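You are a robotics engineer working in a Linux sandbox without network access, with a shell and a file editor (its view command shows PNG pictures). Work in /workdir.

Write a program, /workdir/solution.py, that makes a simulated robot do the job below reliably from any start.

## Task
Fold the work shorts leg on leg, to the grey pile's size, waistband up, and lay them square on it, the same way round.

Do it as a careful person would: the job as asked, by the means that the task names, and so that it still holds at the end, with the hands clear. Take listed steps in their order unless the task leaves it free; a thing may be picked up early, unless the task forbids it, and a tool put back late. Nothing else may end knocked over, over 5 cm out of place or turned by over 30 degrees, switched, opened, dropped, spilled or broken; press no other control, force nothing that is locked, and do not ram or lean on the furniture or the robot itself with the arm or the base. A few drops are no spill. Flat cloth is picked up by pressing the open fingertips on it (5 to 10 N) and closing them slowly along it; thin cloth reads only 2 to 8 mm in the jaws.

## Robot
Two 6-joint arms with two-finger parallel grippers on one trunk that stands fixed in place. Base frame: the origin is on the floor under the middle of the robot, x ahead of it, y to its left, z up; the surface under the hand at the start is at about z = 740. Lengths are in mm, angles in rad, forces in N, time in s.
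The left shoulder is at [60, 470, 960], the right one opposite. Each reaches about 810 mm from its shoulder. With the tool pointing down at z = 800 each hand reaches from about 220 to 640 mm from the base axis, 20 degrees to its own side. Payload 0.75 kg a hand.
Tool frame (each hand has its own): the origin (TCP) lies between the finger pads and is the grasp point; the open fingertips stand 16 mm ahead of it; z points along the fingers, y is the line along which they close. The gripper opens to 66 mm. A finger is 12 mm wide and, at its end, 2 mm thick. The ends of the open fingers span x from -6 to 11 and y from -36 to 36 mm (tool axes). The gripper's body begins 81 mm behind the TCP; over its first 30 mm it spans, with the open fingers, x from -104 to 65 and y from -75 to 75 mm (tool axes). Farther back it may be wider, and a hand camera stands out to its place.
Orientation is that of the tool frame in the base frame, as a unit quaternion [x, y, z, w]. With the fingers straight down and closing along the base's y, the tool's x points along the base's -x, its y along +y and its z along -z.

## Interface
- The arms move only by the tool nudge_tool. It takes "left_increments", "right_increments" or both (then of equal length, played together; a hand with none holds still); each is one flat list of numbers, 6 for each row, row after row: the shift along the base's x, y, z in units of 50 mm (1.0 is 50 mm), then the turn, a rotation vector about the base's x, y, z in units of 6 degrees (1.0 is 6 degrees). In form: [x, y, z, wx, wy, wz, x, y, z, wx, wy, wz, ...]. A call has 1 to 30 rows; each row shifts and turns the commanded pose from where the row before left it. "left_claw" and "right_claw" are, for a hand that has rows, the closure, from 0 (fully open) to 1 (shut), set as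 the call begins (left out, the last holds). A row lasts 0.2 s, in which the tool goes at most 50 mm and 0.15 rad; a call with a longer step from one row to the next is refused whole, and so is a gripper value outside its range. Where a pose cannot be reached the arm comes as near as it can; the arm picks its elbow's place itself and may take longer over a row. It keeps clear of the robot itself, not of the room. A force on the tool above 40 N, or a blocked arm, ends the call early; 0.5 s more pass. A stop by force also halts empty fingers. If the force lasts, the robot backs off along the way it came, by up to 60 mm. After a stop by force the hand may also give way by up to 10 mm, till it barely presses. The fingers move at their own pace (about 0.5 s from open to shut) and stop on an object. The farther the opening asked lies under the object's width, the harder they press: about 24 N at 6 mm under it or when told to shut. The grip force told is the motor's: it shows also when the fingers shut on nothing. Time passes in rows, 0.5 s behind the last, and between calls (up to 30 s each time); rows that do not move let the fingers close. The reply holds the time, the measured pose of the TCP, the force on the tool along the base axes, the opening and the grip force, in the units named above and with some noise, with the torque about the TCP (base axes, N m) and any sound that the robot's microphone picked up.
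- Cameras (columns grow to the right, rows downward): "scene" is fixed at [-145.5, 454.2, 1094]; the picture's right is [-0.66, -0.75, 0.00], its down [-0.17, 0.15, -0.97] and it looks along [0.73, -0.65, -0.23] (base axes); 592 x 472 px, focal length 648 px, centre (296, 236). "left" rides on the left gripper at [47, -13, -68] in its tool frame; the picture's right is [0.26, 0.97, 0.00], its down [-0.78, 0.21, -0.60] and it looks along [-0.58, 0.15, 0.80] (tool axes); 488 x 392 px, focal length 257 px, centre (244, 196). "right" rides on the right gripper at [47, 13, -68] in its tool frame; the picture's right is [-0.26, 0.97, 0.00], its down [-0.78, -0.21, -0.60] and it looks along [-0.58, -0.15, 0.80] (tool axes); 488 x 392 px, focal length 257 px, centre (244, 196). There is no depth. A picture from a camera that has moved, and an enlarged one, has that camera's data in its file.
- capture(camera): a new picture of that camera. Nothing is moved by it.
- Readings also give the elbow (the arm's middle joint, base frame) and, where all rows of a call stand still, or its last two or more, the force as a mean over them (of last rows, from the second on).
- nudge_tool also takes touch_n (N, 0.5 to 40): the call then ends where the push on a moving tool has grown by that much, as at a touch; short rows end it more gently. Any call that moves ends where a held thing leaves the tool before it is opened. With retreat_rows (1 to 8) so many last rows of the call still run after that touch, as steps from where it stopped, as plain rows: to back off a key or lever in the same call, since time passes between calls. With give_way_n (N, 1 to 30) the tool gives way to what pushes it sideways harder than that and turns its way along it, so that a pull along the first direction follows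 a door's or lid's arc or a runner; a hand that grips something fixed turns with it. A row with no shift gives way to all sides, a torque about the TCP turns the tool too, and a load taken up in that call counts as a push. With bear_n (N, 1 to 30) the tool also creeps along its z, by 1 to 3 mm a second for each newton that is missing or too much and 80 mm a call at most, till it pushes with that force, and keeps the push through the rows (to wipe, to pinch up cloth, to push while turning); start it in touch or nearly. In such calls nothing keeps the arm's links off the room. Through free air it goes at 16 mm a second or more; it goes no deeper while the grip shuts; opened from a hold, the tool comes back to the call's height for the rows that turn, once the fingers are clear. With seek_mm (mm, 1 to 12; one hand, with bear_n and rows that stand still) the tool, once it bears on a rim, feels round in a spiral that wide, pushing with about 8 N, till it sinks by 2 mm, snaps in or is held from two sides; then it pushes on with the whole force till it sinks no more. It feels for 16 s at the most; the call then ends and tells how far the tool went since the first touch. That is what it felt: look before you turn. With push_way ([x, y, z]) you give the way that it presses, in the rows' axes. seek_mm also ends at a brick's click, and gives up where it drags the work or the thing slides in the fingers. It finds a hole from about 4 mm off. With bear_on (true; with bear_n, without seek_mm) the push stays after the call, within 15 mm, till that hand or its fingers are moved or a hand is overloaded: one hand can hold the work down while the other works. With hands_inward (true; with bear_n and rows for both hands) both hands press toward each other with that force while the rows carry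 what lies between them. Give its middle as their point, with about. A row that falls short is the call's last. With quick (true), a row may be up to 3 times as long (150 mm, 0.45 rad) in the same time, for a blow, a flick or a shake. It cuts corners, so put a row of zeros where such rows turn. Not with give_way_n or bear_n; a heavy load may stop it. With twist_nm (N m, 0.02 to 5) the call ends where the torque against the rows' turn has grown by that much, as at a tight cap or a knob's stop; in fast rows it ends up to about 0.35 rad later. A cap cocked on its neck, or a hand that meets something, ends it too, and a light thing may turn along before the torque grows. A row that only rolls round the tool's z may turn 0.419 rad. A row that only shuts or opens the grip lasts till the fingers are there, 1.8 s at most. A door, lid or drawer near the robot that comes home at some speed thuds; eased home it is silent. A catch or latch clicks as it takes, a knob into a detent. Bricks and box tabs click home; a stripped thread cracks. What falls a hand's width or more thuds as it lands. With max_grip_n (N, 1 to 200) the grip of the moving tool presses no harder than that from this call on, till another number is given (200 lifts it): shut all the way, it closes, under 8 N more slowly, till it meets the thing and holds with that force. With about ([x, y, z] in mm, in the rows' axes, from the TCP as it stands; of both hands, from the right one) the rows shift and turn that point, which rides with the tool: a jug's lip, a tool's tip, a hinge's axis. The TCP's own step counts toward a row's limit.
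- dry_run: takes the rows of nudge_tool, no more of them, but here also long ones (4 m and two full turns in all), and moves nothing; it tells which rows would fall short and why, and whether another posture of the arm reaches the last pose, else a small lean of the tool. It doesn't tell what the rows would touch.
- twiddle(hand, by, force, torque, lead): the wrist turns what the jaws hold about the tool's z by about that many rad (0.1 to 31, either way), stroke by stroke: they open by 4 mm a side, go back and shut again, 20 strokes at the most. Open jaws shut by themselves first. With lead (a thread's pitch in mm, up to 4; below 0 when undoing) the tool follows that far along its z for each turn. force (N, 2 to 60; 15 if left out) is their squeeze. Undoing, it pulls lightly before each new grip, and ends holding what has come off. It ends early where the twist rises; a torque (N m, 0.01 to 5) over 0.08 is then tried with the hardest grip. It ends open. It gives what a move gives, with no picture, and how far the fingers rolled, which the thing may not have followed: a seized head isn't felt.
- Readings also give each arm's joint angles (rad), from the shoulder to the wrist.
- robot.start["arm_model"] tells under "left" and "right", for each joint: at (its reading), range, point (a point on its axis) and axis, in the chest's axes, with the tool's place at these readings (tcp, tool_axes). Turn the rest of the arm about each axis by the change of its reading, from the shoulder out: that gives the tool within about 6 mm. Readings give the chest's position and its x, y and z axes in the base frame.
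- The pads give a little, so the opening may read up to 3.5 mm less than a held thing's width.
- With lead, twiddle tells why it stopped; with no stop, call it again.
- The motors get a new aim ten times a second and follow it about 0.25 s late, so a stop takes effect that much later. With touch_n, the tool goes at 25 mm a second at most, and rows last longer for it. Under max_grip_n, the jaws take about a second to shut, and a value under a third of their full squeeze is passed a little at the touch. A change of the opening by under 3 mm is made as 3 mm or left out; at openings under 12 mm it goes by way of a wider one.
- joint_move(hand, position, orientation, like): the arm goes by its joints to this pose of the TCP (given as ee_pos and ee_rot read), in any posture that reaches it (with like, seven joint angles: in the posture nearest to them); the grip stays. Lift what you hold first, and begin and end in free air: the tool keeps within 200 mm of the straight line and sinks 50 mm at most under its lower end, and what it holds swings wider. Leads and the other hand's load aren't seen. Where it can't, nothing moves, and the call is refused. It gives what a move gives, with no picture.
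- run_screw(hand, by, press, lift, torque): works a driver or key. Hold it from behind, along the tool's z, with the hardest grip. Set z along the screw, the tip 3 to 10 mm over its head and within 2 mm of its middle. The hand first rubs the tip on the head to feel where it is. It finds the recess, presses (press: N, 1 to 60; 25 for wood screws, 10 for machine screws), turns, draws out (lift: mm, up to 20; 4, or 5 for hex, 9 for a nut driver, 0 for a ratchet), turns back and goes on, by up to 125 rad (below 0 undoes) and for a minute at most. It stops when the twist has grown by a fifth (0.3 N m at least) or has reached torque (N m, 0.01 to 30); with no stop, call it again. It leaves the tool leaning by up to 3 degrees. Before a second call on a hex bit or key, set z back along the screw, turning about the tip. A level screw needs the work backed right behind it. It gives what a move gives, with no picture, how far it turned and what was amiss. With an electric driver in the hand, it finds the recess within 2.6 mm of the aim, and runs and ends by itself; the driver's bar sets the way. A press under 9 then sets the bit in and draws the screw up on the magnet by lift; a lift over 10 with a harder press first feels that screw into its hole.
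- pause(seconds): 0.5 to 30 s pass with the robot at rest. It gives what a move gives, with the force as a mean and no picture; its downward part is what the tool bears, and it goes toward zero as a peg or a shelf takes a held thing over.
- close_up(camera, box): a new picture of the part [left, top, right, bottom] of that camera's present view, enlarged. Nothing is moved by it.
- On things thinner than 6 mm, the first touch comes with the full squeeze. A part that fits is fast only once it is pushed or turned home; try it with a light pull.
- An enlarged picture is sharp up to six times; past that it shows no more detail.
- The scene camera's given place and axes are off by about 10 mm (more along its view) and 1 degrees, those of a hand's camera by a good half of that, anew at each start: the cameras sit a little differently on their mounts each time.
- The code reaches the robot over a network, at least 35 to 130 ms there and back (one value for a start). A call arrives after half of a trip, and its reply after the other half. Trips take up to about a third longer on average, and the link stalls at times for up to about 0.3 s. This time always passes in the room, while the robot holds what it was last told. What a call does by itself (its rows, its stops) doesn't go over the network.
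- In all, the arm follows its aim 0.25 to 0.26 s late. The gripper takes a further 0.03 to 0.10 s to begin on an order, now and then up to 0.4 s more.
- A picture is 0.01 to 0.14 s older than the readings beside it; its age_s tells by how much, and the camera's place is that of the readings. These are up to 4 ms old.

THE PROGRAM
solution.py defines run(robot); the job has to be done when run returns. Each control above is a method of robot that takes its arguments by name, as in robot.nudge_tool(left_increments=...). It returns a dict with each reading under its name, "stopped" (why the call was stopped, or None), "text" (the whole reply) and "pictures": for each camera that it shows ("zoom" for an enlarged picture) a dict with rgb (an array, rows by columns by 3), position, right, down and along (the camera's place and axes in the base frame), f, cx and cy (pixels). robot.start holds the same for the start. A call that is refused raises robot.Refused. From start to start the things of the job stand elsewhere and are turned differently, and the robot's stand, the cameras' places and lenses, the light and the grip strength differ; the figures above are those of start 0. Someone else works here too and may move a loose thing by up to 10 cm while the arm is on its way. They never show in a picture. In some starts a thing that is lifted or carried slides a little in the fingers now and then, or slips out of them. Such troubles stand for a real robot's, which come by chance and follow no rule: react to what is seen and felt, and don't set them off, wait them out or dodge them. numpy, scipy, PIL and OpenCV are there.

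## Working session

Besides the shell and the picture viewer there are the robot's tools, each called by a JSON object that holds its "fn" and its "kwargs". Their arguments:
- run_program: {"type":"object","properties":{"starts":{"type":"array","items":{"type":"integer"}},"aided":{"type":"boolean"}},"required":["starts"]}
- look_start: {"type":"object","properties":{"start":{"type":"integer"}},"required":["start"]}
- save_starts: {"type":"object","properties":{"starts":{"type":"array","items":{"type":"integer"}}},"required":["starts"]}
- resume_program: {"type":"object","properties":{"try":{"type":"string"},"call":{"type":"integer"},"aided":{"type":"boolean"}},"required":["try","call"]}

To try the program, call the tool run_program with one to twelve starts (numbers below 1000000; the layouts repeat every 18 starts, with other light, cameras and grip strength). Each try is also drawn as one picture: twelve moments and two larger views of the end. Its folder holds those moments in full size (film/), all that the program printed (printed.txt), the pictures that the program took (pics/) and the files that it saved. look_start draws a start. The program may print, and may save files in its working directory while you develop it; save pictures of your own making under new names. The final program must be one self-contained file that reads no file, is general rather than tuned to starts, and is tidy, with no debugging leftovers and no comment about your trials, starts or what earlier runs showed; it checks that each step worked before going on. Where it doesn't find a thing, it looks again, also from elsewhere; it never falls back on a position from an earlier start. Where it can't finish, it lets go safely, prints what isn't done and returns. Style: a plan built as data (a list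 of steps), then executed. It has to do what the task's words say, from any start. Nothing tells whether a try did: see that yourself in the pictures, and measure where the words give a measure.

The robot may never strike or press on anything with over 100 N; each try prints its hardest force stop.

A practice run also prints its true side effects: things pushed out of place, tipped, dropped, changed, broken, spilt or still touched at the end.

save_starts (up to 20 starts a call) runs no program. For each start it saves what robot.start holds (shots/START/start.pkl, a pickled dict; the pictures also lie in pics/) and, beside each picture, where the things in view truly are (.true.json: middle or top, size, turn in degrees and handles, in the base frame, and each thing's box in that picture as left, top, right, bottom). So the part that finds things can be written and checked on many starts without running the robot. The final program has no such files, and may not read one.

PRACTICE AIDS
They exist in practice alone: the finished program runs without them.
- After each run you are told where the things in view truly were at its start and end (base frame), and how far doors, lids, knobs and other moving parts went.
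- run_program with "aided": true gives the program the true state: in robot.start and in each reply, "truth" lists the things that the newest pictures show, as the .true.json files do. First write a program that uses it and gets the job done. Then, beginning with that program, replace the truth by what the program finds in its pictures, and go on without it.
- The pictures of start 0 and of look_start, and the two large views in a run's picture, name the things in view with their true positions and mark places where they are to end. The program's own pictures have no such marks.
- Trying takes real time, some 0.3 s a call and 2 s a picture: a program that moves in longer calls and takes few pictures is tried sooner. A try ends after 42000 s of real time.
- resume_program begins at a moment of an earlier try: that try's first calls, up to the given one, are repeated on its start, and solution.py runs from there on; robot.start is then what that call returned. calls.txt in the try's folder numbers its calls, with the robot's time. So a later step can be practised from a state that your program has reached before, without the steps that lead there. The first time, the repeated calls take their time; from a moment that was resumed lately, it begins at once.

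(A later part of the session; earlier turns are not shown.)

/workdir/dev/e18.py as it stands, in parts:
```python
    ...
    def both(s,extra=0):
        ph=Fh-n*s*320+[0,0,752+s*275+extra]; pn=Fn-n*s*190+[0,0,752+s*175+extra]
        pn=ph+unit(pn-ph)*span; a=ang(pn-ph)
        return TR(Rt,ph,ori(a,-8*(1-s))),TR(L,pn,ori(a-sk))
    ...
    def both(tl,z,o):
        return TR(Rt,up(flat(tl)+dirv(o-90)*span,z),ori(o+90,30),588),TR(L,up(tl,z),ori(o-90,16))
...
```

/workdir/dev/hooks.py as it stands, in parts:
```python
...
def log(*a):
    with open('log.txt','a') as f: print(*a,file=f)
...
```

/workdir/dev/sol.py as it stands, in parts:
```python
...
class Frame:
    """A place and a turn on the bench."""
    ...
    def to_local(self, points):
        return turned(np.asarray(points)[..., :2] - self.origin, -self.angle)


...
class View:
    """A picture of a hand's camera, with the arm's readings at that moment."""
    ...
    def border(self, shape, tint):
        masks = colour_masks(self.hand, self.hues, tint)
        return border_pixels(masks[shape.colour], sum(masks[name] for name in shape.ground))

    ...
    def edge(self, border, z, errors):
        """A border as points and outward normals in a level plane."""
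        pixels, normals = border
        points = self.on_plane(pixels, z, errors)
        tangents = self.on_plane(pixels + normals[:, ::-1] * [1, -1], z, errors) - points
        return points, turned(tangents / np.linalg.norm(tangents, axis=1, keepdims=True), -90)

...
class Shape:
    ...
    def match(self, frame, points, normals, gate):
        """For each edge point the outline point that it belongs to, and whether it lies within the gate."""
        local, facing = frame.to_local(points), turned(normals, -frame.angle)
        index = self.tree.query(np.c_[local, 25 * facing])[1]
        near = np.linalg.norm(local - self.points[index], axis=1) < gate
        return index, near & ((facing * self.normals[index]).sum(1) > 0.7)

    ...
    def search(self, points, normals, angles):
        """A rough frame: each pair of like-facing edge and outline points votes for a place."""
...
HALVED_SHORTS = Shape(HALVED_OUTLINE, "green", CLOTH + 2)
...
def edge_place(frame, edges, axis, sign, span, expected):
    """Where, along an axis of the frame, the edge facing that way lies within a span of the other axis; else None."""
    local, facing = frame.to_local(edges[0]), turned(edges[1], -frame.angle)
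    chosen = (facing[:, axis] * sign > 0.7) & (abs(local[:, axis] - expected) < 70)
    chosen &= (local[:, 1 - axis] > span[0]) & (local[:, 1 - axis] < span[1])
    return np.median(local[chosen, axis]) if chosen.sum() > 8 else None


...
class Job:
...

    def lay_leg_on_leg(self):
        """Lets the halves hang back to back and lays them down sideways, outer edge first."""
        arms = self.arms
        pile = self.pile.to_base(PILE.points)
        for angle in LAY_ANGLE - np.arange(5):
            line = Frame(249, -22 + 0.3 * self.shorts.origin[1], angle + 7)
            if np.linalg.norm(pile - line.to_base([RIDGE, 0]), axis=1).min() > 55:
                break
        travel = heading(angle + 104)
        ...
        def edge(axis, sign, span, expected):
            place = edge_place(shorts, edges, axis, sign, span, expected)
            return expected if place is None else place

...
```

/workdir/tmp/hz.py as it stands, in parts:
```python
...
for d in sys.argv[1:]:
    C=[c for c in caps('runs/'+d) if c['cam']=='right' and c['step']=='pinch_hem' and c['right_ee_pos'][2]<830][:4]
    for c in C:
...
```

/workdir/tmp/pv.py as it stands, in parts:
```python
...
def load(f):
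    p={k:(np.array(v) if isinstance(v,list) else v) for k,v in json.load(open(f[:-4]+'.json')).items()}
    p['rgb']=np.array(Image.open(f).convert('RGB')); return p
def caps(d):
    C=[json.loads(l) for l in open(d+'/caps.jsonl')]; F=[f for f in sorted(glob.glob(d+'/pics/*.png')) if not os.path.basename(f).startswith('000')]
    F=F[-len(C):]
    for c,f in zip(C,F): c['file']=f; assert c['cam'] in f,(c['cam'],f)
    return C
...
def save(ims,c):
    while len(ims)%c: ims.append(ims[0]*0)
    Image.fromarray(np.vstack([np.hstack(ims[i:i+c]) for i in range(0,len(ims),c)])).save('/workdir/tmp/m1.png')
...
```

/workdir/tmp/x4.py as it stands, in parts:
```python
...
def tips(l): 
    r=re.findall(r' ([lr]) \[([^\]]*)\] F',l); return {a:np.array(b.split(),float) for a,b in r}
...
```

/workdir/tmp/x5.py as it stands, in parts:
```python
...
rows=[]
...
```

View /workdir/tmp/m1.png

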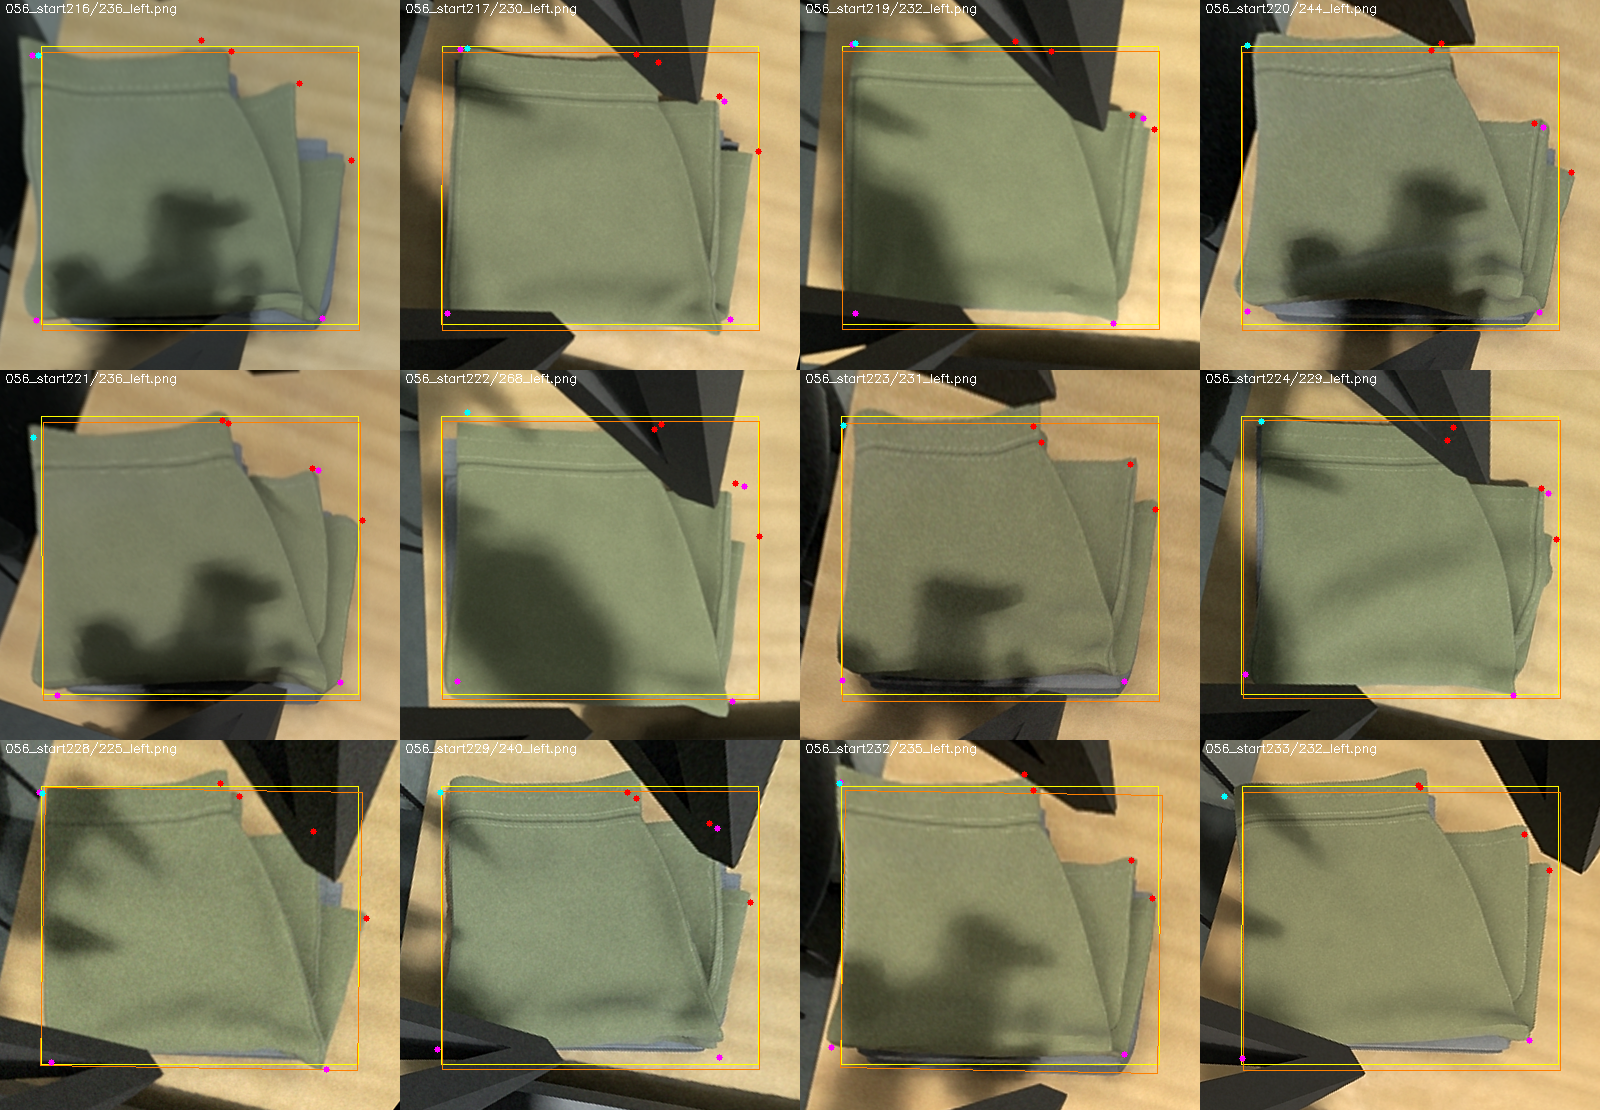

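```bash
cd /workdir && cat tmp/x5.py | head -40; python3 tmp/x5.py runs/056_* 2>&1 | cut -c1-220; for r in runs/056_*; do echo $r $(grep HALVED $r/log.txt | tail -1 | cut -c10-130) '|' $(grep "INPILE END" $r/log.txt | tail -1 | sed 's/.*own//'); done | sed 's/runs.056_start//'
```

```text
"""x5.py RUNDIR...: what predicts the final y of neck and hem"""
import sys,re,ast; sys.path.insert(0,'/workdir/tmp')
src=open('/workdir/tmp/x4.py').read().split('rows=[]')[0]; exec(src)
rows=[]
for d in sys.argv[1:]:
    d=d.replace('runs/',''); L=open('runs/'+d+'/log.txt').read().split('\n')
    S=sect(L,'pinch_fold_line'); S2=sect(L,'lay_on_pile')
    if not S2 or not any('TRUTH END' in l for l in S2): continue
    oc,nk,pl=truth([l for l in S if 'TRUTH' in l][-1]); w={a:np.array(b.split(),float) for a,b in re.findall(r' ([lr]) want \[([^\]]*)\]',[l for l in S if 'settled' in l][-1])}
    def rel(t,oc,nk):
        F=Frame(*t['l'][:2],bearing(t['l']-t['r'])-90); return F.to_local(nk),F.to_local(oc[0]),F
    n0,h0,_=rel(w,oc,nk)
    k=[i for i,l in enumerate(S2) if 'TRUTH the shorts' in l][0]; oc,nk,pl=truth(S2[k]); th=tips([l for l in S2[:k] if l.startswith('#')][-1]); n1,h1,_=rel(th,oc,nk)
    j=[i for i,l in enumerate(S2) if 'claw=0.7' in l][0]; t={}
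    for l in S2[:j]:
        if l.startswith('#'): t.update(tips(l))
    fy=re.findall(r'F=\[([^\]]*)\]',[l for l in S2[:j] if l.startswith('#') and ' l [' in l and ' r [' in l][-1]); ten=(float(fy[1].split()[1])-float(fy[0].split()[1]))/2
    E=[l for l in S2 if 'TRUTH END' in l][0]; oc,nk2,pl=truth(E); P=Frame(*pl[0])
    cs=np.array(ast.literal_eval(re.search(r'corners (\[\[.*?\]\])',[l for l in S2 if 'INPILE END' in l][0]).group(1)))
    fc=cs[cs[:,0]<-60]; fy=fc[:,1].max()
    hp=P.to_local(th['l'])[1]; HP=P.to_local(nk)[1]
    rows.append([P.to_local(nk2)[1],P.to_local(oc[0])[1],fy,n0[1],h0[1],n1[1],h1[1],P.to_local(t['l'])[1],hp,HP,th['l'][2]-th['r'][2],ten,P.angle,P.to_local(oc[0])[0]])
    print(d,np.round(rows[-1]))
R=np.array(rows); names='neck hem foldc n0 h0 n1 h1 Ly hangLy hangNeckY dz tension Pang hemx'.split(); np.set_printoptions(precision=1); print(names); print(R.mean(0)); print(R.std(0)); np.set_printoptions(precision=2); print(np.corrcoef(R.T)[:3])
056_start216 [ 159. -154.  163.   33. -247.   33. -245.  122.   88.  121.   -0.   -0.   -1.   23.]
056_start217 [ 133. -163.  151.   26. -250.   29. -268.  119.   89.  118.   -0.    1.    1.   34.]
056_start219 [ 143. -154.  147.   33. -246.   47. -247.  118.   80.  126.    0.    1.    4.   53.]
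056_start220 [ 150. -172.  153.   35. -254.   51. -254.  117.   80.  130.    2.    3.  -18.   11.]
056_start221 [ 165. -169.  144.   28. -265.   53. -263.  121.   77.  129.    0.    4.    0.   38.]
056_start222 [ 130. -162.  145.   14. -259.   20. -260.  122.   89.  109.    1.    4.    6.   16.]
056_start223 [ 155. -156.  157.   42. -233.   42. -241.  115.   79.  120.    8.    3.   -6.   45.]
056_start224 [ 138. -158.  157.   33. -241.   36. -231.  118.   83.  119.   -1.    4.    6.   12.]
056_start228 [ 157. -170.  146.   28. -264.   55. -254.  115.   80.  135.    4.    2.    5.    8.]
056_start229 [ 156. -154.  161.   45. -244.   40. -214.  116.   77.  116.   -2.    2.    7.   19.]
056_start232 [ 159. -157.  169.   43. -250.   55. -248.  117.   77.  130.    2.    1.    0.   24.]
056_start233 [ 175. -150.  157.   37. -259.   54. -240.  117.   75.  129.    4.   12.   -4.   54.]
['neck', 'hem', 'foldc', 'n0', 'h0', 'n1', 'h1', 'Ly', 'hangLy', 'hangNeckY', 'dz', 'tension', 'Pang', 'hemx']
[ 151.7 -159.8  154.2   33.  -251.    43.  -247.1  118.1   81.2  123.6    1.5    3.     0.    28. ]
[13.   7.   7.6  8.1  9.3 11.2 14.   2.4  4.8  7.3  2.5  2.9  6.7 15.6]
[[ 1.    0.19  0.33  0.55 -0.23  0.74  0.24 -0.32 -0.74  0.63  0.36  0.43 -0.29  0.32]
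 [ 0.19  1.    0.57  0.46  0.54 -0.17  0.61 -0.06 -0.11 -0.34 -0.02  0.14  0.29  0.51]
 [ 0.33  0.57  1.    0.74  0.52  0.09  0.56 -0.25 -0.21 -0.01 -0.03 -0.17 -0.13 -0.07]]
216 (273,-127,28.0) [[4, -310], [4, -306], [462, -180], [467, -203]] neck [461. -6.] top 765.0 | [[25, -151], [102, -99], [144, -2], [134, -31]] neck [129, 161] top 810.0
217 (278,-115,25.9) [[4, -307], [3, -298], [460, -181], [468, -201]] neck [461. -5.] top 774.0 | [[34, -159], [89, -119], [130, -37], [123, -58]] neck [136, 133] top 811.0
219 (282,-131,27.0) [[4, -302], [18, -303], [458, -150], [471, -197]] neck [464. -2.] top 774.0 | [[55, -154], [70, -132], [143, -15], [134, -51]] neck [141, 144] top 805.0
220 (282,-73,28.4) [[2, -312], [7, -290], [461, -169], [470, -192]] neck [466. 2.] top 769.0 | [[12, -171], [61, -134], [135, -31], [141, -41]] neck [139, 152] top 818.0
221 (300,-121,29.7) [[8, -319], [14, -277], [471, -190], [472, -197]] neck [465. -2.] top 764.0 | [[34, -163], [87, -112], [135, -23], [132, -28]] neck [117, 167] top 807.0
222 (297,-121,27.6) [[-9, -310], [-10, -298], [447, -189], [458, -203]] neck [453. -7.] top 772.0 | [[19, -160], [71, -136], [126, -55], [130, -62]] neck [143, 133] top 813.0
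223 (276,-99,26.1) [[2, -297], [4, -299], [458, -183], [464, -190]] neck [462. 4.] top 774.0 | [[45, -155], [91, -131], [112, -41], [128, -33]] neck [129, 156] top 814.0
224 (280,-128,27.3) [[0, -301], [3, -298], [454, -179], [460, -197]] neck [459. -3.] top 779.0 | [[15, -156], [67, -142], [114, -48], [127, -54]] neck [134, 139] top 810.0
228 (282,-139,28.5) [[29, -319], [-2, -289], [464, -199], [482, -182]] neck [474. -4.] top 767.0 | [[7, -166], [93, -114], [129, -40], [142, -21]] neck [132, 157] top 812.0
229 (285,-138,28.3) [[14, -304], [5, -296], [459, -182], [473, -183]] neck [463. 6.] top 776.0 | [[23, -150], [101, -109], [127, -36], [132, -27]] neck [133, 159] top 817.0
232 (278,-114,27.2) [[11, -310], [11, -297], [471, -182], [468, -189]] neck [469. 7.] top 768.0 | [[27, -153], [64, -131], [150, -25], [135, -34]] neck [141, 160] top 809.0
233 (291,-101,27.9) [[12, -315], [10, -300], [469, -183], [471, -191]] neck [468. 5.] top 763.0 | [[54, -150], [91, -125], [137, -21], [140, -18]] neck [128, 175] top 813.0
```

```bash
cd /workdir && sed -n 1,14p tmp/x4.py | cut -c1-220; cat > tmp/x6.py <<'EOF'
"""offline: seam measured near the waist, against the final neck"""
import sys,re,ast,io,contextlib; sys.path.insert(0,'/workdir/tmp')
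args=sys.argv[1:]
src=open('/workdir/tmp/x5.py').read().split('R=np.array(rows)')[0].replace("    print(d,np.round(rows[-1]))","    D.append(d)"); D=[]
exec(src)
from pv import *
out=[]
for d,row in zip(D,rows):
    L=open('runs/'+d+'/log.txt').read(); S=L[L.index('STEP 9'):L.index('STEP 10')]
    if 'UNPINCH' in S or row[3]>70 or abs(row[1]+160)>35: continue
    F=Frame(*map(float,re.findall(r'LOCATED green \(([-\d.]+),([-\d.]+),([-\d.]+)\)',S)[-1]))
    tint=np.array(pickle.load(open('runs/'+d+'/state9.pkl','rb'))[3][1]['right']) if (pickle:=__import__('pickle')) else 0
    P=[];N=[]
    for c in caps('runs/'+d):
        if c['step']=='pinch_fold_line' and c['cam']=='right' and c['right_ee_pos'][2]>930:
            v=View('right',load(c['file']),c); p,n=v.edge(v.border(HALVED_SHORTS,tint),HALVED_SHORTS.z,np.array(c['errors']['right'])); P.append(p); N.append(n)
    E=(np.vstack(P),np.vstack(N)); e=lambda *a:(lambda x:np.nan if x is None else x)(edge_place(F,E,*a))
    w=e(0,1,(-150,-20),480); f=w-268
    out.append(row[:4]+[row[11],e(1,1,(f,f+90),0),e(1,1,(f+90,f+180),0),e(1,1,(w-80,w-10),0),e(1,1,(20,120),-30),e(0,1,(-70,-10),480)-e(0,1,(-170,-110),480),int(d[:3])>50]); print(d,np.round(out[-1]))
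R=np.array(out); np.save('/workdir/tmp/x6.npy',R)
EOF
python3 tmp/x6.py runs/046_* runs/047_* runs/056_*
```

```text
"""x4.py RUNDIR...: second fold statistics"""
import sys,re,ast; sys.path.insert(0,'/workdir/tmp')
from pv import *
np.set_printoptions(precision=0,suppress=True,linewidth=250)
def tips(l): 
    r=re.findall(r' ([lr]) \[([^\]]*)\] F',l); return {a:np.array(b.split(),float) for a,b in r}
def truth(l):
    m=re.search(r'(\[\[.*\]\]) neck (\[.*?\]) top.*piles (\[.*\])',l); return [np.array(ast.literal_eval(g),float) for g in m.groups()]
def sect(L,name):
    i=[i for i,l in enumerate(L) if l.startswith('STEP') and name in l]
    if not i: return None
    j=[j for j,l in enumerate(L) if j>i[0] and l.startswith('STEP')]; return L[i[0]:j[0] if j else None]
rows=[]
print('run           | flat(rel. left grip,ridge): neck hem | hang neck hem | final neck hem | pile fr: Ltip Rtip neck waistout hemT hemU | ridge ang, pile est err | w | ext x- x+ y- y+')
046_start109 [ 139. -169.  145.   27.    0.   -7.   -7.    2.  -28.   -6.    0.]
046_start110 [ 166. -166.  155.   46.    0.  -12.  -12.   -3.  -28.   -7.    0.]
046_start111 [ 155. -170.  140.   39.    6.  -11.   -9.   -2.  -28.   -2.    0.]
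046_start112 [ 132. -162.  157.   33.    2.  -10.   -3.    4.  -29.   -7.    0.]
046_start114 [ 149. -160.  151.   34.    8.  -11.   -8.    4.  -30.   -5.    0.]
046_start116 [ 140. -175.  151.   42.    4.  -10.   -7.    2.  -30.   -4.    0.]
046_start118 [ 161. -148.  153.   40.    4.  -17.  -12.   -1.  -33.   -1.    0.]
046_start120 [ 152. -164.  144.   36.    2.  -11.  -10.   -0.  -25.  -10.    0.]
046_start121 [ 155. -172.  145.   53.    8.  -15.  -11.   -0.  -31.   -2.    0.]
046_start122 [ 142. -157.  165.   50.    2.  -10.   -9.   -2.  -30.   -5.    0.]
046_start123 [ 154. -152.  149.   33.    1.  -12.  -12.   -2.  -28.   -3.    0.]
046_start125 [ 170. -134.  144.   44.   12.   -8.  -11.    1.  -20.   -7.    0.]
047_start126 [ 151. -153.  162.   29.    1.  -12.  -11.   -2.  -28.   -1.    0.]
047_start127 [ 137. -176.  151.   26.    0.   -8.   -5.    6.  -29.   -6.    0.]
047_start130 [ 148. -169.  156.   41.    0.  -10.   -8.    2.  -28.   -8.    0.]
047_start132 [ 166. -161.  148.   31.   12.  -11.   -8.    2.  -27.   -2.    0.]
047_start133 [ 154. -159.  153.   43.    2.  -11.   -7.    0.  -31.  -15.    0.]
047_start134 [ 148. -144.  157.   32.    2.  -11.   -6.    2.   nan   -4.    0.]
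047_start135 [ 146. -154.  173.   34.    7.   nan   nan   nan  -36.   nan    0.]
047_start137 [ 143. -153.  159.   32.    2.  -10.   -6.    1.  -28.    2.    0.]
047_start138 [ 161. -165.  158.   30.    6.   -8.   -6.    3.  -21.  -12.    0.]
056_start216 [ 159. -154.  163.   33.   -0.  -17.  -12.   -0.  -28.   -3.    1.]
056_start217 [ 133. -163.  151.   26.    1.   -9.   -8.    1.  -28.   -5.    1.]
056_start219 [ 143. -154.  147.   33.    1.  -11.   -4.    5.  -32.   -6.    1.]
056_start220 [ 150. -172.  153.   35.    3.   -9.   -8.    0.  -28.   -7.    1.]
056_start221 [ 165. -169.  144.   28.    4.   -8.   -5.   -1.  -24.   -5.    1.]
056_start223 [ 155. -156.  157.   42.    3.  -16.  -15.   -2.  -31.   -3.    1.]
056_start224 [ 138. -158.  157.   33.    4.  -12.  -13.    1.  -28.   -4.    1.]
056_start228 [ 157. -170.  146.   28.    2.   -8.   -5.    1.  -20.  -11.    1.]
056_start229 [ 156. -154.  161.   45.    2.  -17.  -14.   -3.  -33.   -3.    1.]
056_start232 [ 159. -157.  169.   43.    1.  -13.  -13.   -1.  -28.   -1.    1.]
056_start233 [ 175. -150.  157.   37.   12.  -10.  -10.   -2.  -27.   -1.    1.]
```

```bash
cd /workdir && for s in 056_start233 047_start132 056_start216; do echo == $s; awk '/STEP 9/{f=1} /STEP 11/{f=0} f' runs/$s/log.txt | grep -v " j \|TRUTH\|fit\|EDGE\|SIGHT\|max_grip_n=18\|max_grip_n=200" | sed 's/ g=[0-9.]*//g' | tr -s ' ' | cut -c1-175 | sed -n '4,22p'; done
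```

```text
== 056_start233
#142 t=216 n l [497.6 -44.7 763.9] F=[-2. 1. 1.] w=66.1 r [ 591.3 -211.9 758.2] F=[-4. -1. 1.] w=66.1 
#143 t=217 n l [494.5 -46.2 760.1] F=[-2. 3. 0.] w=66.1 r [ 592.5 -212.3 757.9] F=[-7. -2. 2.] w=66.1 
 settled r want [ 594.4 -212.4 760. ] err [-1.9 0.1 -2.1] [-0.1 0.2 -0.1] l want [494.1 -45. 760. ] err [ 0.3 -1.2 0.1] [-0.1 -0.3 0. ]
 lowered True
#144 t=220 n bear_n=18 l [499.9 -53.3 744.6] F=[-5. 7. 18.] w=66.1 r [ 600.6 -208.1 752.6] F=[-9. -3. 18.] w=66.1 roll=0.3 M=-0.05 roll=-0.7 M=0.42 
#145 t=222 n bear_n=18 l [500.3 -53.8 744.6] F=[-4. 6. 18.] w=66.1 r [ 601.7 -207.5 752.3] F=[-9. -3. 17.] w=66.1 roll=0.3 M=-0.06 roll=-0.0 M=-0.05 
#146 t=225 n left_claw=1,bear_n=18,max_grip_n=19 l [504.2 -55.5 744.6] F=[-4. 5. 20.] w=6.7 r [ 604. -205.2 752.4] F=[-3. -1. 18.] w=9.0 roll=0.4 M=0.00 roll=-0.5 M=0.17 
#149 t=228 n l [494.2 -46.1 745.8] F=[ 8. -7. 0.] w=6.7 r [ 590.7 -207.3 759.4] F=[ 8. 3. -2.] w=7.5 
#150 t=229 n l [497.9 -51. 774.1] F=[-0. -1. -2.] w=6.4 r [ 599.3 -207.6 787.7] F=[ 1. 1. -3.] w=7.5 
 PICKED [6.4, 7.2]
 GRIPS {'left': -36.0, 'right': np.float64(-231.07004176087057)} {'right': np.float64(-20.0), 'left': np.float64(0.0)}
STEP 10 lay_on_pile after call 152
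#153 t=234 n l [ 503.4 -62.8 1043.5] F=[ 1. -1. -4.] w=6.4 r [ 608.3 -211.3 1050. ] F=[-0. 2. -2.] w=7.0 
#156 t=239 n l [ 570. 216.2 1051. ] F=[ 8. -6. 2.] w=6.4 r [ 548.5 30.2 1051.7] F=[-4. -4. -4.] w=7.0 
#157 t=239 n l [ 570. 224.2 1037.9] F=[ 9. -7. 2.] w=6.4 r [ 549.5 36.9 1042.7] F=[-0. 2. -2.] w=7.0 
#158 t=240 n r [ 551.8 34.9 1038.7] F=[1. 5. 0.] w=7.0 
#159 t=241 n r [ 551.8 33.1 1030.5] F=[2. 8. 1.] w=7.0 
#160 t=242 n l [ 569.5 221.3 1037.6] F=[ 5. -7. 1.] w=6.4 r [ 552.1 32.5 1033.6] F=[-1. 4. 0.] w=7.0 
 settled l want [ 571.9 225. 1037. ] err [-2.4 -3.8 0.6] [ 0.1 -0.2 -0.1] r want [ 554.5 30.7 1037. ] err [-2.5 1.8 -3.4] [-0.3 0.4 0.6]
== 047_start132
#146 t=233 n l [509.6 -65.5 761.1] F=[-4. 4. 1.] w=65.6 r [ 607.2 -234.2 760.8] F=[ 0. -0. 2.] w=65.9 
#147 t=234 n l [509.3 -67.3 759.1] F=[-5. 6. 1.] w=65.6 
 settled r want [ 607.8 -235.7 760. ] err [-0.7 1.6 -0.1] [ 0.3 -0.5 0.5] l want [507.7 -67.7 760. ] err [ 1.7 0.4 -0.9] [-0. -0.3 0.3]
 lowered True
#148 t=237 n bear_n=18 l [517.5 -77.2 747.7] F=[-6. 7. 18.] w=65.6 r [ 611.1 -232.1 755.3] F=[-10. -2. 19.] w=65.9 roll=0.4 M=-0.15 roll=-0.1 M=0.37 
#149 t=239 n bear_n=18 l [518. -78.1 747.9] F=[-3. 3. 17.] w=65.6 r [ 612.1 -231.6 755.4] F=[-8. -2. 18.] w=65.9 roll=0.1 M=-0.08 roll=0.8 M=-0.34 
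#150 t=243 n left_claw=1,bear_n=18,max_grip_n=19 l [522.1 -77.7 748. ] F=[ 1. -1. 17.] w=9.6 r [ 613.4 -230.5 755.8] F=[-8. -2. 19.] w=7.0 roll=0.4 M=0.01 roll=0.8 M=-0.45 SHO
#153 t=246 n l [513.5 -67.9 750.8] F=[ 7. -7. 1.] w=7.0 r [ 601.3 -234.7 763.9] F=[ 7. 2. -2.] w=6.7 
#154 t=247 n l [516. -71.5 774.1] F=[ 4. -5. -3.] w=6.7 r [ 610.9 -230.7 793.5] F=[ 5. 2. -3.] w=6.7 
 PICKED [6.7, 6.7]
 GRIPS {'left': -36.0, 'right': np.float64(-231.56863459281095)} {'right': np.float64(-22.0), 'left': np.float64(0.0)}
STEP 10 lay_on_pile after call 156
#157 t=252 n l [ 521.3 -86. 1037.1] F=[ 2. -2. -4.] w=6.4 r [ 626.1 -235.1 1043.8] F=[ 0. 1. -3.] w=6.7 
#160 t=257 n l [ 530.7 220.7 1052.8] F=[ 5. -6. -0.] w=6.4 r [ 544.2 37.1 1044.4] F=[-5. -3. -3.] w=6.7 
#161 t=258 n l [ 529.6 224.1 1032.1] F=[ 8. -8. 2.] w=6.4 r [ 547.2 39.5 1035.9] F=[0. 4. 0.] w=6.7 
#162 t=259 n r [ 549.6 37. 1029.3] F=[0. 5. 1.] w=6.7 
#163 t=260 n l [ 528.6 222.2 1032.6] F=[ 2. -6. -2.] w=6.4 r [ 550.9 36.2 1028.6] F=[-5. 0. -2.] w=6.7 
#164 t=261 n l [ 529.2 222. 1032.9] F=[ 5. -10. 0.] w=6.4 r [ 551.7 34.6 1028.7] F=[-5. 0. -2.] w=6.7 
 settled l want [ 531.8 226.6 1031. ] err [-2.6 -4.6 1.9] [-0. -0.3 -0.4] r want [ 554.1 32.3 1031. ] err [-2.4 2.3 -2.3] [-0.1 0.1 0.3]
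== 056_start216
#150 t=240 n l [481.8 -78.5 765.3] F=[-1. 1. 1.] w=65.9 r [ 571.9 -237.5 757.2] F=[-5. -2. 2.] w=65.9 
#151 t=241 n l [479.7 -77.3 759.2] F=[-2. 3. 1.] w=65.9 r [ 574.4 -236.4 758.2] F=[-5. -2. 1.] w=65.9 
 settled r want [ 574.4 -236.3 760. ] err [ 0.1 -0.1 -1.8] [ 0.1 -0. -0.1] l want [478.6 -77.1 760. ] err [ 1. -0.2 -0.8] [-0.1 0. 0.1]
 lowered True
#152 t=244 n bear_n=18 l [485.7 -85.3 748.9] F=[-6. 8. 18.] w=65.5 r [ 580.1 -234.2 751.4] F=[-5. -3. 18.] w=65.9 roll=-0.2 M=-0.06 roll=-0.5 M=0.64 
#153 t=245 n bear_n=18 l [486. -85.8 748.9] F=[-2. 3. 17.] w=65.5 r [ 580.9 -233.8 751.3] F=[-6. -2. 17.] w=65.9 roll=-0.4 M=0.08 roll=0.5 M=0.02 
#154 t=250 n left_claw=1,bear_n=18,max_grip_n=19 l [490.7 -87.3 749. ] F=[-2. 4. 19.] w=8.6 r [ 582.2 -232.5 751.4] F=[ 2. -1. 17.] w=12.6 roll=-0.2 M=0.01 roll=0.1 M=0.17 
#157 t=253 n l [480.9 -75.5 750.1] F=[ 7. -7. 3.] w=6.5 r [ 571.7 -234.1 759.8] F=[ 7. 2. -3.] w=7.6 
#158 t=254 n l [486.5 -81.2 773.2] F=[ 0. 0. -2.] w=6.1 r [ 580. -233.4 790.9] F=[ 4. 2. -3.] w=7.6 
 PICKED [6.1, 7.6]
 GRIPS {'left': -36.0, 'right': np.float64(-221.78578279487274)} {'right': np.float64(-8.0), 'left': np.float64(0.0)}
STEP 10 lay_on_pile after call 160
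#161 t=260 n l [ 492.5 -94.6 1044.3] F=[ 3. -5. -2.] w=6.1 r [ 592.6 -238.8 1051.1] F=[ 1. 0. -3.] w=6.8 
#164 t=266 n l [ 560.5 225.9 1048.9] F=[ 8. -5. 2.] w=6.1 r [ 552. 44.3 1045.8] F=[-4. -4. -2.] w=6.5 
#165 t=267 n l [ 559.5 230. 1037.4] F=[ 7. -5. 2.] w=6.1 r [ 558.1 45.7 1037.3] F=[-5. -5. -3.] w=6.5 
 settled l want [ 561.3 229.8 1037. ] err [-1.7 0.2 0.4] [ 0.2 0.6 -0.6] r want [ 558.8 44. 1037. ] err [-0.7 1.7 0.3] [-0.3 -0. -0.5]
#166 t=269 n l [ 559.6 230.2 1037.3] F=[ 7. -5. 2.] w=6.1 r [ 558.8 46.1 1037.5] F=[-4. -3. -2.] w=6.5 
 INPILE the shorts corners [[124, -158], [174, -131], [197, 121], [94, 128]] own [[124, -158], [165, -126], [155, -27], [190, -72]] neck [197, 121] top 1069.0
#169 t=275 n l [329.2 266.6 834.2] F=[ 4. -6. -2.] w=6.1 r [327.2 77.5 814.9] F=[ 1. 7. -0.] w=6.1 
```

```bash
cd /workdir && cat > tmp/x7.py <<'EOF'
import sys,re,ast; sys.path.insert(0,'/workdir/tmp')
src=open('/workdir/tmp/x5.py').read().split('R=np.array(rows)')[0].replace("    print(d,np.round(rows[-1]))","    D.append(d)"); D=[]
exec(src); out=[]
for d,row in zip(D,rows):
    L=open('runs/'+d+'/log.txt').read(); S=L[L.index('STEP 9'):L.index('STEP 10')]; S2=L[L.index('STEP 10'):L.index('STEP 11')]
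    if row[3]>70 or abs(row[1]+160)>35: continue
    g=re.search(r"GRIPS \{'left': (\S+), 'right': np.float64\((\S+)\)\} \{'right': np.float64\((\S+)\),",S); plan=float(g[1])-float(g[2])
    sp=lambda t:np.linalg.norm(t['l']-t['r'])
    l9=[l for l in S.split('\n') if l.startswith('#')]; l10=[l for l in S2.split('\n')]
    k=[i for i,l in enumerate(l10) if 'TRUTH the shorts' in l][0]; both=[l for l in l10[:k] if l.startswith('#') and len(tips(l))==2]
    t={}; j=[i for i,l in enumerate(l10) if 'claw=0.7' in l][0]
    for l in l10[:j]: t.update(tips(l) if l.startswith('#') else {})
    out.append([row[0],row[1],row[2],row[11],plan,float(g[3]),plan-sp(tips(l9[-1])),plan-sp(tips(both[0])),plan-sp(tips(both[3])),plan-sp(tips(both[-1])),plan-sp(t)])
R=np.array(out); print('neck hem foldc ten plan skew s_pick s_up s_arrive s_settled s_end')
for i in np.argsort(R[:,3]): print(R[i])
np.set_printoptions(precision=2); print(np.corrcoef(R.T)[:4])
EOF
python3 tmp/x7.py runs/046_* runs/047_* runs/056_*
```

```text
neck hem foldc ten plan skew s_pick s_up s_arrive s_settled s_end
[ 159. -154.  163.   -0.  186.   -8.    7.   10.    4.    2.   -3.]
[ 166. -166.  155.    0.  182.  -10.   13.   11.    3.    1.    1.]
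[ 137. -176.  151.    0.  199.  -16.   13.   10.    7.    3.   -3.]
[ 148. -169.  156.    0.  195.  -20.   12.   10.    2.    1.   -0.]
[ 139. -169.  145.    0.  191.  -10.   11.   12.    6.    4.   -2.]
[ 151. -153.  162.    1.  195.  -12.   12.   11.    6.    1.   -0.]
[ 133. -163.  151.    1.  198.   -6.   12.   10.    3.    2.   -1.]
[ 154. -152.  149.    1.  195.  -12.   11.    9.    5.    3.   -1.]
[ 159. -157.  169.    1.  194.   -8.   12.   13.   -0.    0.    2.]
[ 143. -154.  147.    1.  193.   -8.   10.   12.    3.    1.   -0.]
[ 154. -159.  153.    2.  196.  -14.   11.   10.    6.    1.   -2.]
[ 156. -154.  161.    2.  175.  -12.   11.   11.    4.    2.   -1.]
[ 152. -164.  144.    2.  183.  -16.    8.   11.    3.    3.   -1.]
[ 148. -144.  157.    2.  191.  -12.    9.   11.    5.    3.   -1.]
[ 142. -157.  165.    2.  197.  -10.   13.   11.    5.    4.   -1.]
[ 132. -162.  157.    2.  197.  -20.    7.    9.   -1.   -1.    1.]
[ 157. -170.  146.    2.  184.  -14.    8.   12.    5.    3.   -2.]
[ 143. -153.  159.    2.  189.  -14.    7.   10.    4.    1.   -1.]
[ 155. -156.  157.    3.  191.  -10.   13.    9.    4.    3.   -0.]
[ 150. -172.  153.    3.  196.  -20.    9.   10.    2.    2.    1.]
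[ 161. -148.  153.    4.  182.   -8.    7.   10.    4.    3.    1.]
[ 140. -175.  151.    4.  192.  -14.    9.    8.    5.    1.    0.]
[ 138. -158.  157.    4.  195.  -10.   11.   12.    2.    1.   -1.]
[ 130. -162.  145.    4.  192.  -16.   13.   11.    4.    4.   -2.]
[ 165. -169.  144.    4.  200.  -26.   12.   12.    6.    4.    0.]
[ 155. -170.  140.    6.  189.  -12.   10.   10.    3.    2.    0.]
[ 161. -165.  158.    6.  199.  -16.    8.    8.    9.    5.   -2.]
[ 146. -154.  173.    7.  186.  -14.   11.   10.    9.    6.    2.]
[ 149. -160.  151.    8.  191.  -22.    3.   10.    7.    5.   -0.]
[ 155. -172.  145.    8.  181.  -16.    7.   11.    8.    6.   -1.]
[ 170. -134.  144.   12.  184.  -24.   10.   14.    7.    6.    3.]
[ 175. -150.  157.   12.  195.  -20.    8.   13.    8.    5.    0.]
[ 166. -161.  148.   12.  196.  -22.    9.   13.   11.    7.   -2.]
[[ 1.    0.3  -0.03  0.46 -0.29 -0.27 -0.15  0.36  0.37  0.38  0.29]
 [ 0.3   1.    0.31  0.22 -0.22  0.11 -0.11  0.34  0.07  0.1   0.34]
 [-0.03  0.31  1.   -0.2   0.04  0.32  0.08 -0.13 -0.11 -0.24  0.15]
 [ 0.46  0.22 -0.2   1.   -0.05 -0.6  -0.35  0.36  0.65  0.76  0.28]]
```

```bash
cd /workdir && python3 tmp/pu.py return_pile runs/056_* | cut -c1-200; grep -h "SEAT" runs/056_*/log.txt | cut -c1-120; ls runs/056_start216 runs/056_start216/film; cat runs/056_start216/printed.txt | head; ls runs | head -3
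```

```text
056_start216 true [399. 145.  -1.] -> [419. 323.  15.] plan [402.  152.  -12.7] [414.  322.    1.9] | heading -6.4 plan -4.0  hd-meanang -13.4 | endang-frame 13.1  startang-frame 11.7 tip [ -14.9 -158
056_start216 true [419. 323.  15.] -> [418. 485.  11.] plan [421. 332.   3.] [414.  495.    1.4] | heading 0.4 plan 2.5  hd-meanang -12.6 | endang-frame 9.6  startang-frame 12.0 tip [ -40.4 -154. ] of
056_start217 true [405. 137.   1.] -> [403. 312.  18.] plan [401.  144.  -10.5] [405.  309.    5.3] | heading 0.7 plan -1.4  hd-meanang -8.8 | endang-frame 12.7  startang-frame 11.5 tip [   0.3 -160.5
056_start217 true [403. 312.  18.] -> [395. 465.  14.] plan [398.  320.    6.1] [385. 475.   4.] | heading 3.0 plan 4.8  hd-meanang -13.0 | endang-frame 10.0  startang-frame 11.9 tip [ -46.3 -152.2] o
056_start219 true [397. 140.   4.] -> [368. 345.  25.] plan [396.  142.   -9.2] [379.  340.   12.2] | heading 8.1 plan 4.9  hd-meanang -6.4 | endang-frame 12.8  startang-frame 13.2 tip [   3.4 -169.2]
056_start219 true [368. 345.  25.] -> [364. 538.   4.] plan [368.  345.   13.6] [353.  539.   -5.5] | heading 1.2 plan 4.4  hd-meanang -13.3 | endang-frame 9.5  startang-frame 11.4 tip [ -71.9 -153. ]
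056_start220 true [419. 194. -18.] -> [489. 363.  -1.] plan [426.  194.  -30.5] [490.  356.  -13.3] | heading -22.5 plan -21.6  hd-meanang -13.0 | endang-frame 12.3  startang-frame 12.5 tip [  -8.5 -1
056_start220 true [489. 363.  -1.] -> [503. 545.  16.] plan [492.  360.  -11.8] [506.  529.    3.2] | heading -4.4 plan -4.7  hd-meanang -11.9 | endang-frame 12.8  startang-frame 10.8 tip [ -10.9 -173
056_start221 true [409. 153.   0.] -> [422. 348.  20.] plan [408.  158.  -13.9] [420. 345.   4.] | heading -3.8 plan -3.7  hd-meanang -13.8 | endang-frame 16.0  startang-frame 13.9 tip [ -16.9 -161.3]
056_start221 true [422. 348.  20.] -> [398. 544.  18.] plan [423.  354.    6.6] [400.  534.    5.3] | heading 7.0 plan 7.3  hd-meanang -12.0 | endang-frame 12.7  startang-frame 13.4 tip [ -43.2 -161.5
056_start222 true [388. 125.   6.] -> [365. 377.  25.] plan [388. 135.  -6.] [359.  377.   12.5] | heading 5.2 plan 6.8  hd-meanang -10.3 | endang-frame 12.5  startang-frame 12.0 tip [ -10.1 -153.4] o
056_start222 true [365. 377.  25.] -> [365. 609.  -1.] plan [360.  385.   12.9] [346.  618.   -7.5] | heading 0.0 plan 3.4  hd-meanang -12.0 | endang-frame 6.5  startang-frame 12.1 tip [ -71.7 -147.9]
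056_start223 true [398. 165.  -6.] -> [428. 310.  10.] plan [405.  166.  -19.2] [432.  298.   -4.7] | heading -11.7 plan -11.6  hd-meanang -13.7 | endang-frame 14.7  startang-frame 13.2 tip [   2.6 -1
056_start223 true [428. 310.  10.] -> [431. 430.  11.] plan [430.  309.   -2.6] [432.  434.    0.4] | heading -1.4 plan -0.9  hd-meanang -11.9 | endang-frame 10.6  startang-frame 12.6 tip [ -25.1 -161
056_start224 true [392. 129.   6.] -> [389. 316.  22.] plan [396.  133.   -6.4] [390.  310.    7.1] | heading 0.9 plan 1.9  hd-meanang -13.1 | endang-frame 14.9  startang-frame 12.4 tip [ -28.  -168.9
056_start224 true [389. 316.  22.] -> [374. 488.  13.] plan [389.  320.    9.6] [370.  487.    2.8] | heading 5.0 plan 6.5  hd-meanang -12.5 | endang-frame 10.2  startang-frame 12.4 tip [ -51.9 -158. 
056_start228 true [395. 143.   5.] -> [393. 298.  19.] plan [395.  144.   -7.2] [397.  290.    3.4] | heading 0.7 plan -0.8  hd-meanang -11.3 | endang-frame 15.6  startang-frame 12.2 tip [ -36.4 -174.
056_start228 true [393. 298.  19.] -> [381. 438.  12.] plan [396.  302.    6.9] [386.  435.   -0.4] | heading 4.9 plan 4.3  hd-meanang -10.6 | endang-frame 12.4  startang-frame 12.1 tip [ -56.5 -158.1
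056_start229 true [385. 136.   7.] -> [369. 316.  21.] plan [389.  137.   -6.4] [383. 312.   7.] | heading 5.1 plan 2.0  hd-meanang -8.9 | endang-frame 14.0  startang-frame 13.4 tip [   2.6 -163.2] of
056_start229 true [369. 316.  21.] -> [358. 486.   9.] plan [374.  314.    8.7] [362.  487.   -1.2] | heading 3.7 plan 4.0  hd-meanang -11.3 | endang-frame 10.2  startang-frame 12.3 tip [ -48.1 -155.1
056_start232 true [407. 153.   0.] -> [432. 313.  12.] plan [408.  153.  -13.8] [427.  300.   -1.6] | heading -8.9 plan -7.4  hd-meanang -14.9 | endang-frame 13.6  startang-frame 13.8 tip [ -22.5 -173
056_start232 true [432. 313.  12.] -> [443. 463.  12.] plan [434.  314.   -1.7] [437. 449.  -1.] | heading -4.2 plan -1.3  hd-meanang -16.2 | endang-frame 13.0  startang-frame 13.7 tip [ -47.6 -166.6]
056_start233 true [403. 158.  -4.] -> [429. 366.  13.] plan [407.  159.  -17.1] [434.  345.   -1.4] | heading -7.1 plan -8.3  hd-meanang -11.6 | endang-frame 14.4  startang-frame 13.1 tip [   2.4 -163
056_start233 true [429. 366.  13.] -> [424. 548.  14.] plan [437.  370.    1.4] [430. 534.   2.] | heading 1.6 plan 2.4  hd-meanang -11.9 | endang-frame 12.0  startang-frame 11.6 tip [ -38.3 -178.2] o
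hd-plan, hd-meanang, endang-frame, startang-frame, est err xy, tip
[  -0.5  -12.    12.3   12.5    1.7    3.2  -28.2 -162.7] [ 1.8  2.   2.2  0.8  3.4  3.6 23.1  8.2]
   SEAT (-1,-7,-0.8) extent [[-141.0, -149.0], [138.0, 164.0]] overhang 5.0
   SEAT (-1,10,3.7) extent [[-141.0, -160.0], [141.0, 149.0]] overhang 2.0
   SEAT (-8,0,2.6) extent [[-138.0, -149.0], [144.0, 157.0]] overhang 4.0
   SEAT (-9,3,2.1) extent [[-297.0, -246.0], [146.0, 170.0]] overhang 139.0
   SEAT (0,3,-4.4) extent [[-225.0, -263.0], [134.0, 157.0]] overhang 86.0
   SEAT (-1,14,3.6) extent [[-152.0, -156.0], [141.0, 144.0]] overhang 7.0
   SEAT (-5,1,1.0) extent [[-203.0, -152.0], [134.0, 155.0]] overhang 57.0
   SEAT (-2,10,2.7) extent [[-140.0, -155.0], [135.0, 149.0]] overhang -1.0
   SEAT (-7,0,-1.9) extent [[-144.0, -165.0], [148.0, 157.0]] overhang 7.0
   SEAT (-7,-2,0.1) extent [[-220.0, -146.0], [139.0, 162.0]] overhang 72.0
   SEAT (-5,-4,1.4) extent [[-223.0, -268.0], [144.0, 238.0]] overhang 85.0
   SEAT (-7,-3,-4.0) extent [[-210.0, -181.0], [143.0, 164.0]] overhang 70.0
runs/056_start216:
calls.txt
caps.jsonl
film
film.png
log.txt
pics
printed.txt
solution.py
state0.pkl
state1.pkl
state10.pkl
state11.pkl
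state12.pkl
state2.pkl
state3.pkl
state4.pkl
state5.pkl
state6.pkl
state7.pkl
state8.pkl
state9.pkl

runs/056_start216/film:
00_0s.png
01_23s.png
02_50s.png
03_73s.png
04_93s.png
05_116s.png
06_130s.png
07_169s.png
08_212s.png
09_266s.png
10_302s.png
11_340s.png
002_start1
003_start4
004_start4
```

```bash
cd /workdir && cat > tmp/x8.py <<'EOF'
"""share of seen edges that belong to the halved outline"""
import sys,re,pickle; sys.path.insert(0,'/workdir/tmp')
from pv import *
for d in sys.argv[1:]:
    L=open(d+'/log.txt').read()
    if 'STEP 6' not in L: continue
    S=L[L.index('STEP 6'):].split('STEP 7')[0]; m=re.search(r'HALVED \(([-\d.]+),([-\d.]+),([-\d.]+)\) (.*) neck',S)
    if not m: print(d[5:],re.findall('FAIL.*',S)); continue
    F=Frame(*map(float,m.groups()[:3])); tint=np.array(pickle.load(open(d+'/state6.pkl','rb'))[3][1]['right']); P=[];N=[]
    for c in caps(d):
        if c['step']=='lay_leg_on_leg' and c['cam']=='right':
            v=View('right',load(c['file']),c); p,n=v.edge(v.border(HALVED_SHORTS,tint),HALVED_SHORTS.z,np.array(c['errors']['right'])); P.append(p); N.append(n)
    P,N=np.vstack(P),np.vstack(N); k=np.linalg.norm(F.to_local(P)-(240,-150),axis=1)<420
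    oc=np.array(eval(m[4])); bad=np.abs(oc[:2]-(5,-305)).max()
    print(d[5:],int(bad),'%.2f %.2f'%(HALVED_SHORTS.match(F,P[k],N[k],25)[1].mean(),HALVED_SHORTS.match(F,P,N,25)[1].mean()),end=' | ' )
EOF
python3 tmp/x8.py runs/040_* runs/046_* runs/047_* runs/053_* runs/054_* runs/055_* runs/056_*
```

```text
Traceback (most recent call last):
  File "/workdir/tmp/x8.py", line 9, in <module>
    F=Frame(*map(float,m.groups()[:3])); tint=np.array(pickle.load(open(d+'/state6.pkl','rb'))[3][1]['right']); P=[];N=[]
                                                       ~~~~~~~~~~~~~~~~~~~~~~~~~~~~~~~~~~~~~~~~~~^^^
KeyError: 1
```

```bash
cd /workdir && python3 tmp/x8.py runs/046_* runs/047_* runs/053_* runs/054_* runs/055_* runs/056_* | sed 's/_start/:/g'
```

```text
046:109 22 1.00 1.00 | 046:110 5 0.99 0.99 | 046:111 36 1.00 1.00 | 046:112 23 0.79 0.79 | 046:114 12 0.98 0.98 | 046:116 15 0.99 0.99 | 046:118 3 1.00 1.00 | 046:120 19 0.97 0.97 | 046:121 8 0.98 0.98 | 046:122 6 1.00 1.00 | 046:123 5 1.00 1.00 | 046:125 17 0.93 0.93 | 047:126 11 1.00 1.00 | 047:127 3 1.00 1.00 | 047:130 34 0.82 0.82 | 047:131 9 0.81 0.81 | 047:132 11 0.98 0.98 | 047:133 10 0.99 0.99 | 047:134 9 1.00 1.00 | 047:135 74 0.85 0.85 | 047:137 6 1.00 1.00 | 047:138 8 0.99 0.99 | 047:139 179 0.88 0.88 | 047:142 191 0.83 0.83 | 053:161 130 0.83 0.83 | 053:162 47 1.00 1.00 | 053:163 6 1.00 1.00 | 053:164 23 1.00 1.00 | 053:165 31 0.98 0.98 | 053:166 61 0.84 0.84 | 053:168 12 1.00 1.00 | 054:172 4 1.00 1.00 | 054:174 13 0.99 0.99 | 054:176 178 0.79 0.79 | 054:178 7 1.00 1.00 | 054:187 184 0.72 0.72 | 054:189 7 1.00 1.00 | 054:192 17 0.99 0.99 | 054:194 16 1.00 1.00 | 054:196 39 0.98 0.98 | 054:197 30 0.94 0.94 | 055:198 12 1.00 1.00 | 055:200 6 1.00 1.00 | 055:202 19 0.78 0.78 | 055:204 19 0.99 0.99 |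 055:205 10 1.00 1.00 | 055:207 15 0.82 0.82 | 055:208 9 1.00 1.00 | 055:210 43 1.00 1.00 | 055:211 14 1.00 1.00 | 055:212 9 1.00 1.00 | 055:214 6 1.00 1.00 | 055:215 16 0.88 0.88 | 056:216 10 1.00 1.00 | 056:217 9 1.00 1.00 | 056:219 10 1.00 1.00 | 056:220 15 0.88 0.88 | 056:221 24 0.95 0.95 | 056:222 13 0.99 0.99 | 056:223 12 0.97 0.97 | 056:224 11 1.00 1.00 | 056:228 23 0.95 0.95 | 056:229 9 0.98 0.98 | 056:232 7 0.98 0.98 | 056:233 12 1.00 1.00 | 
```

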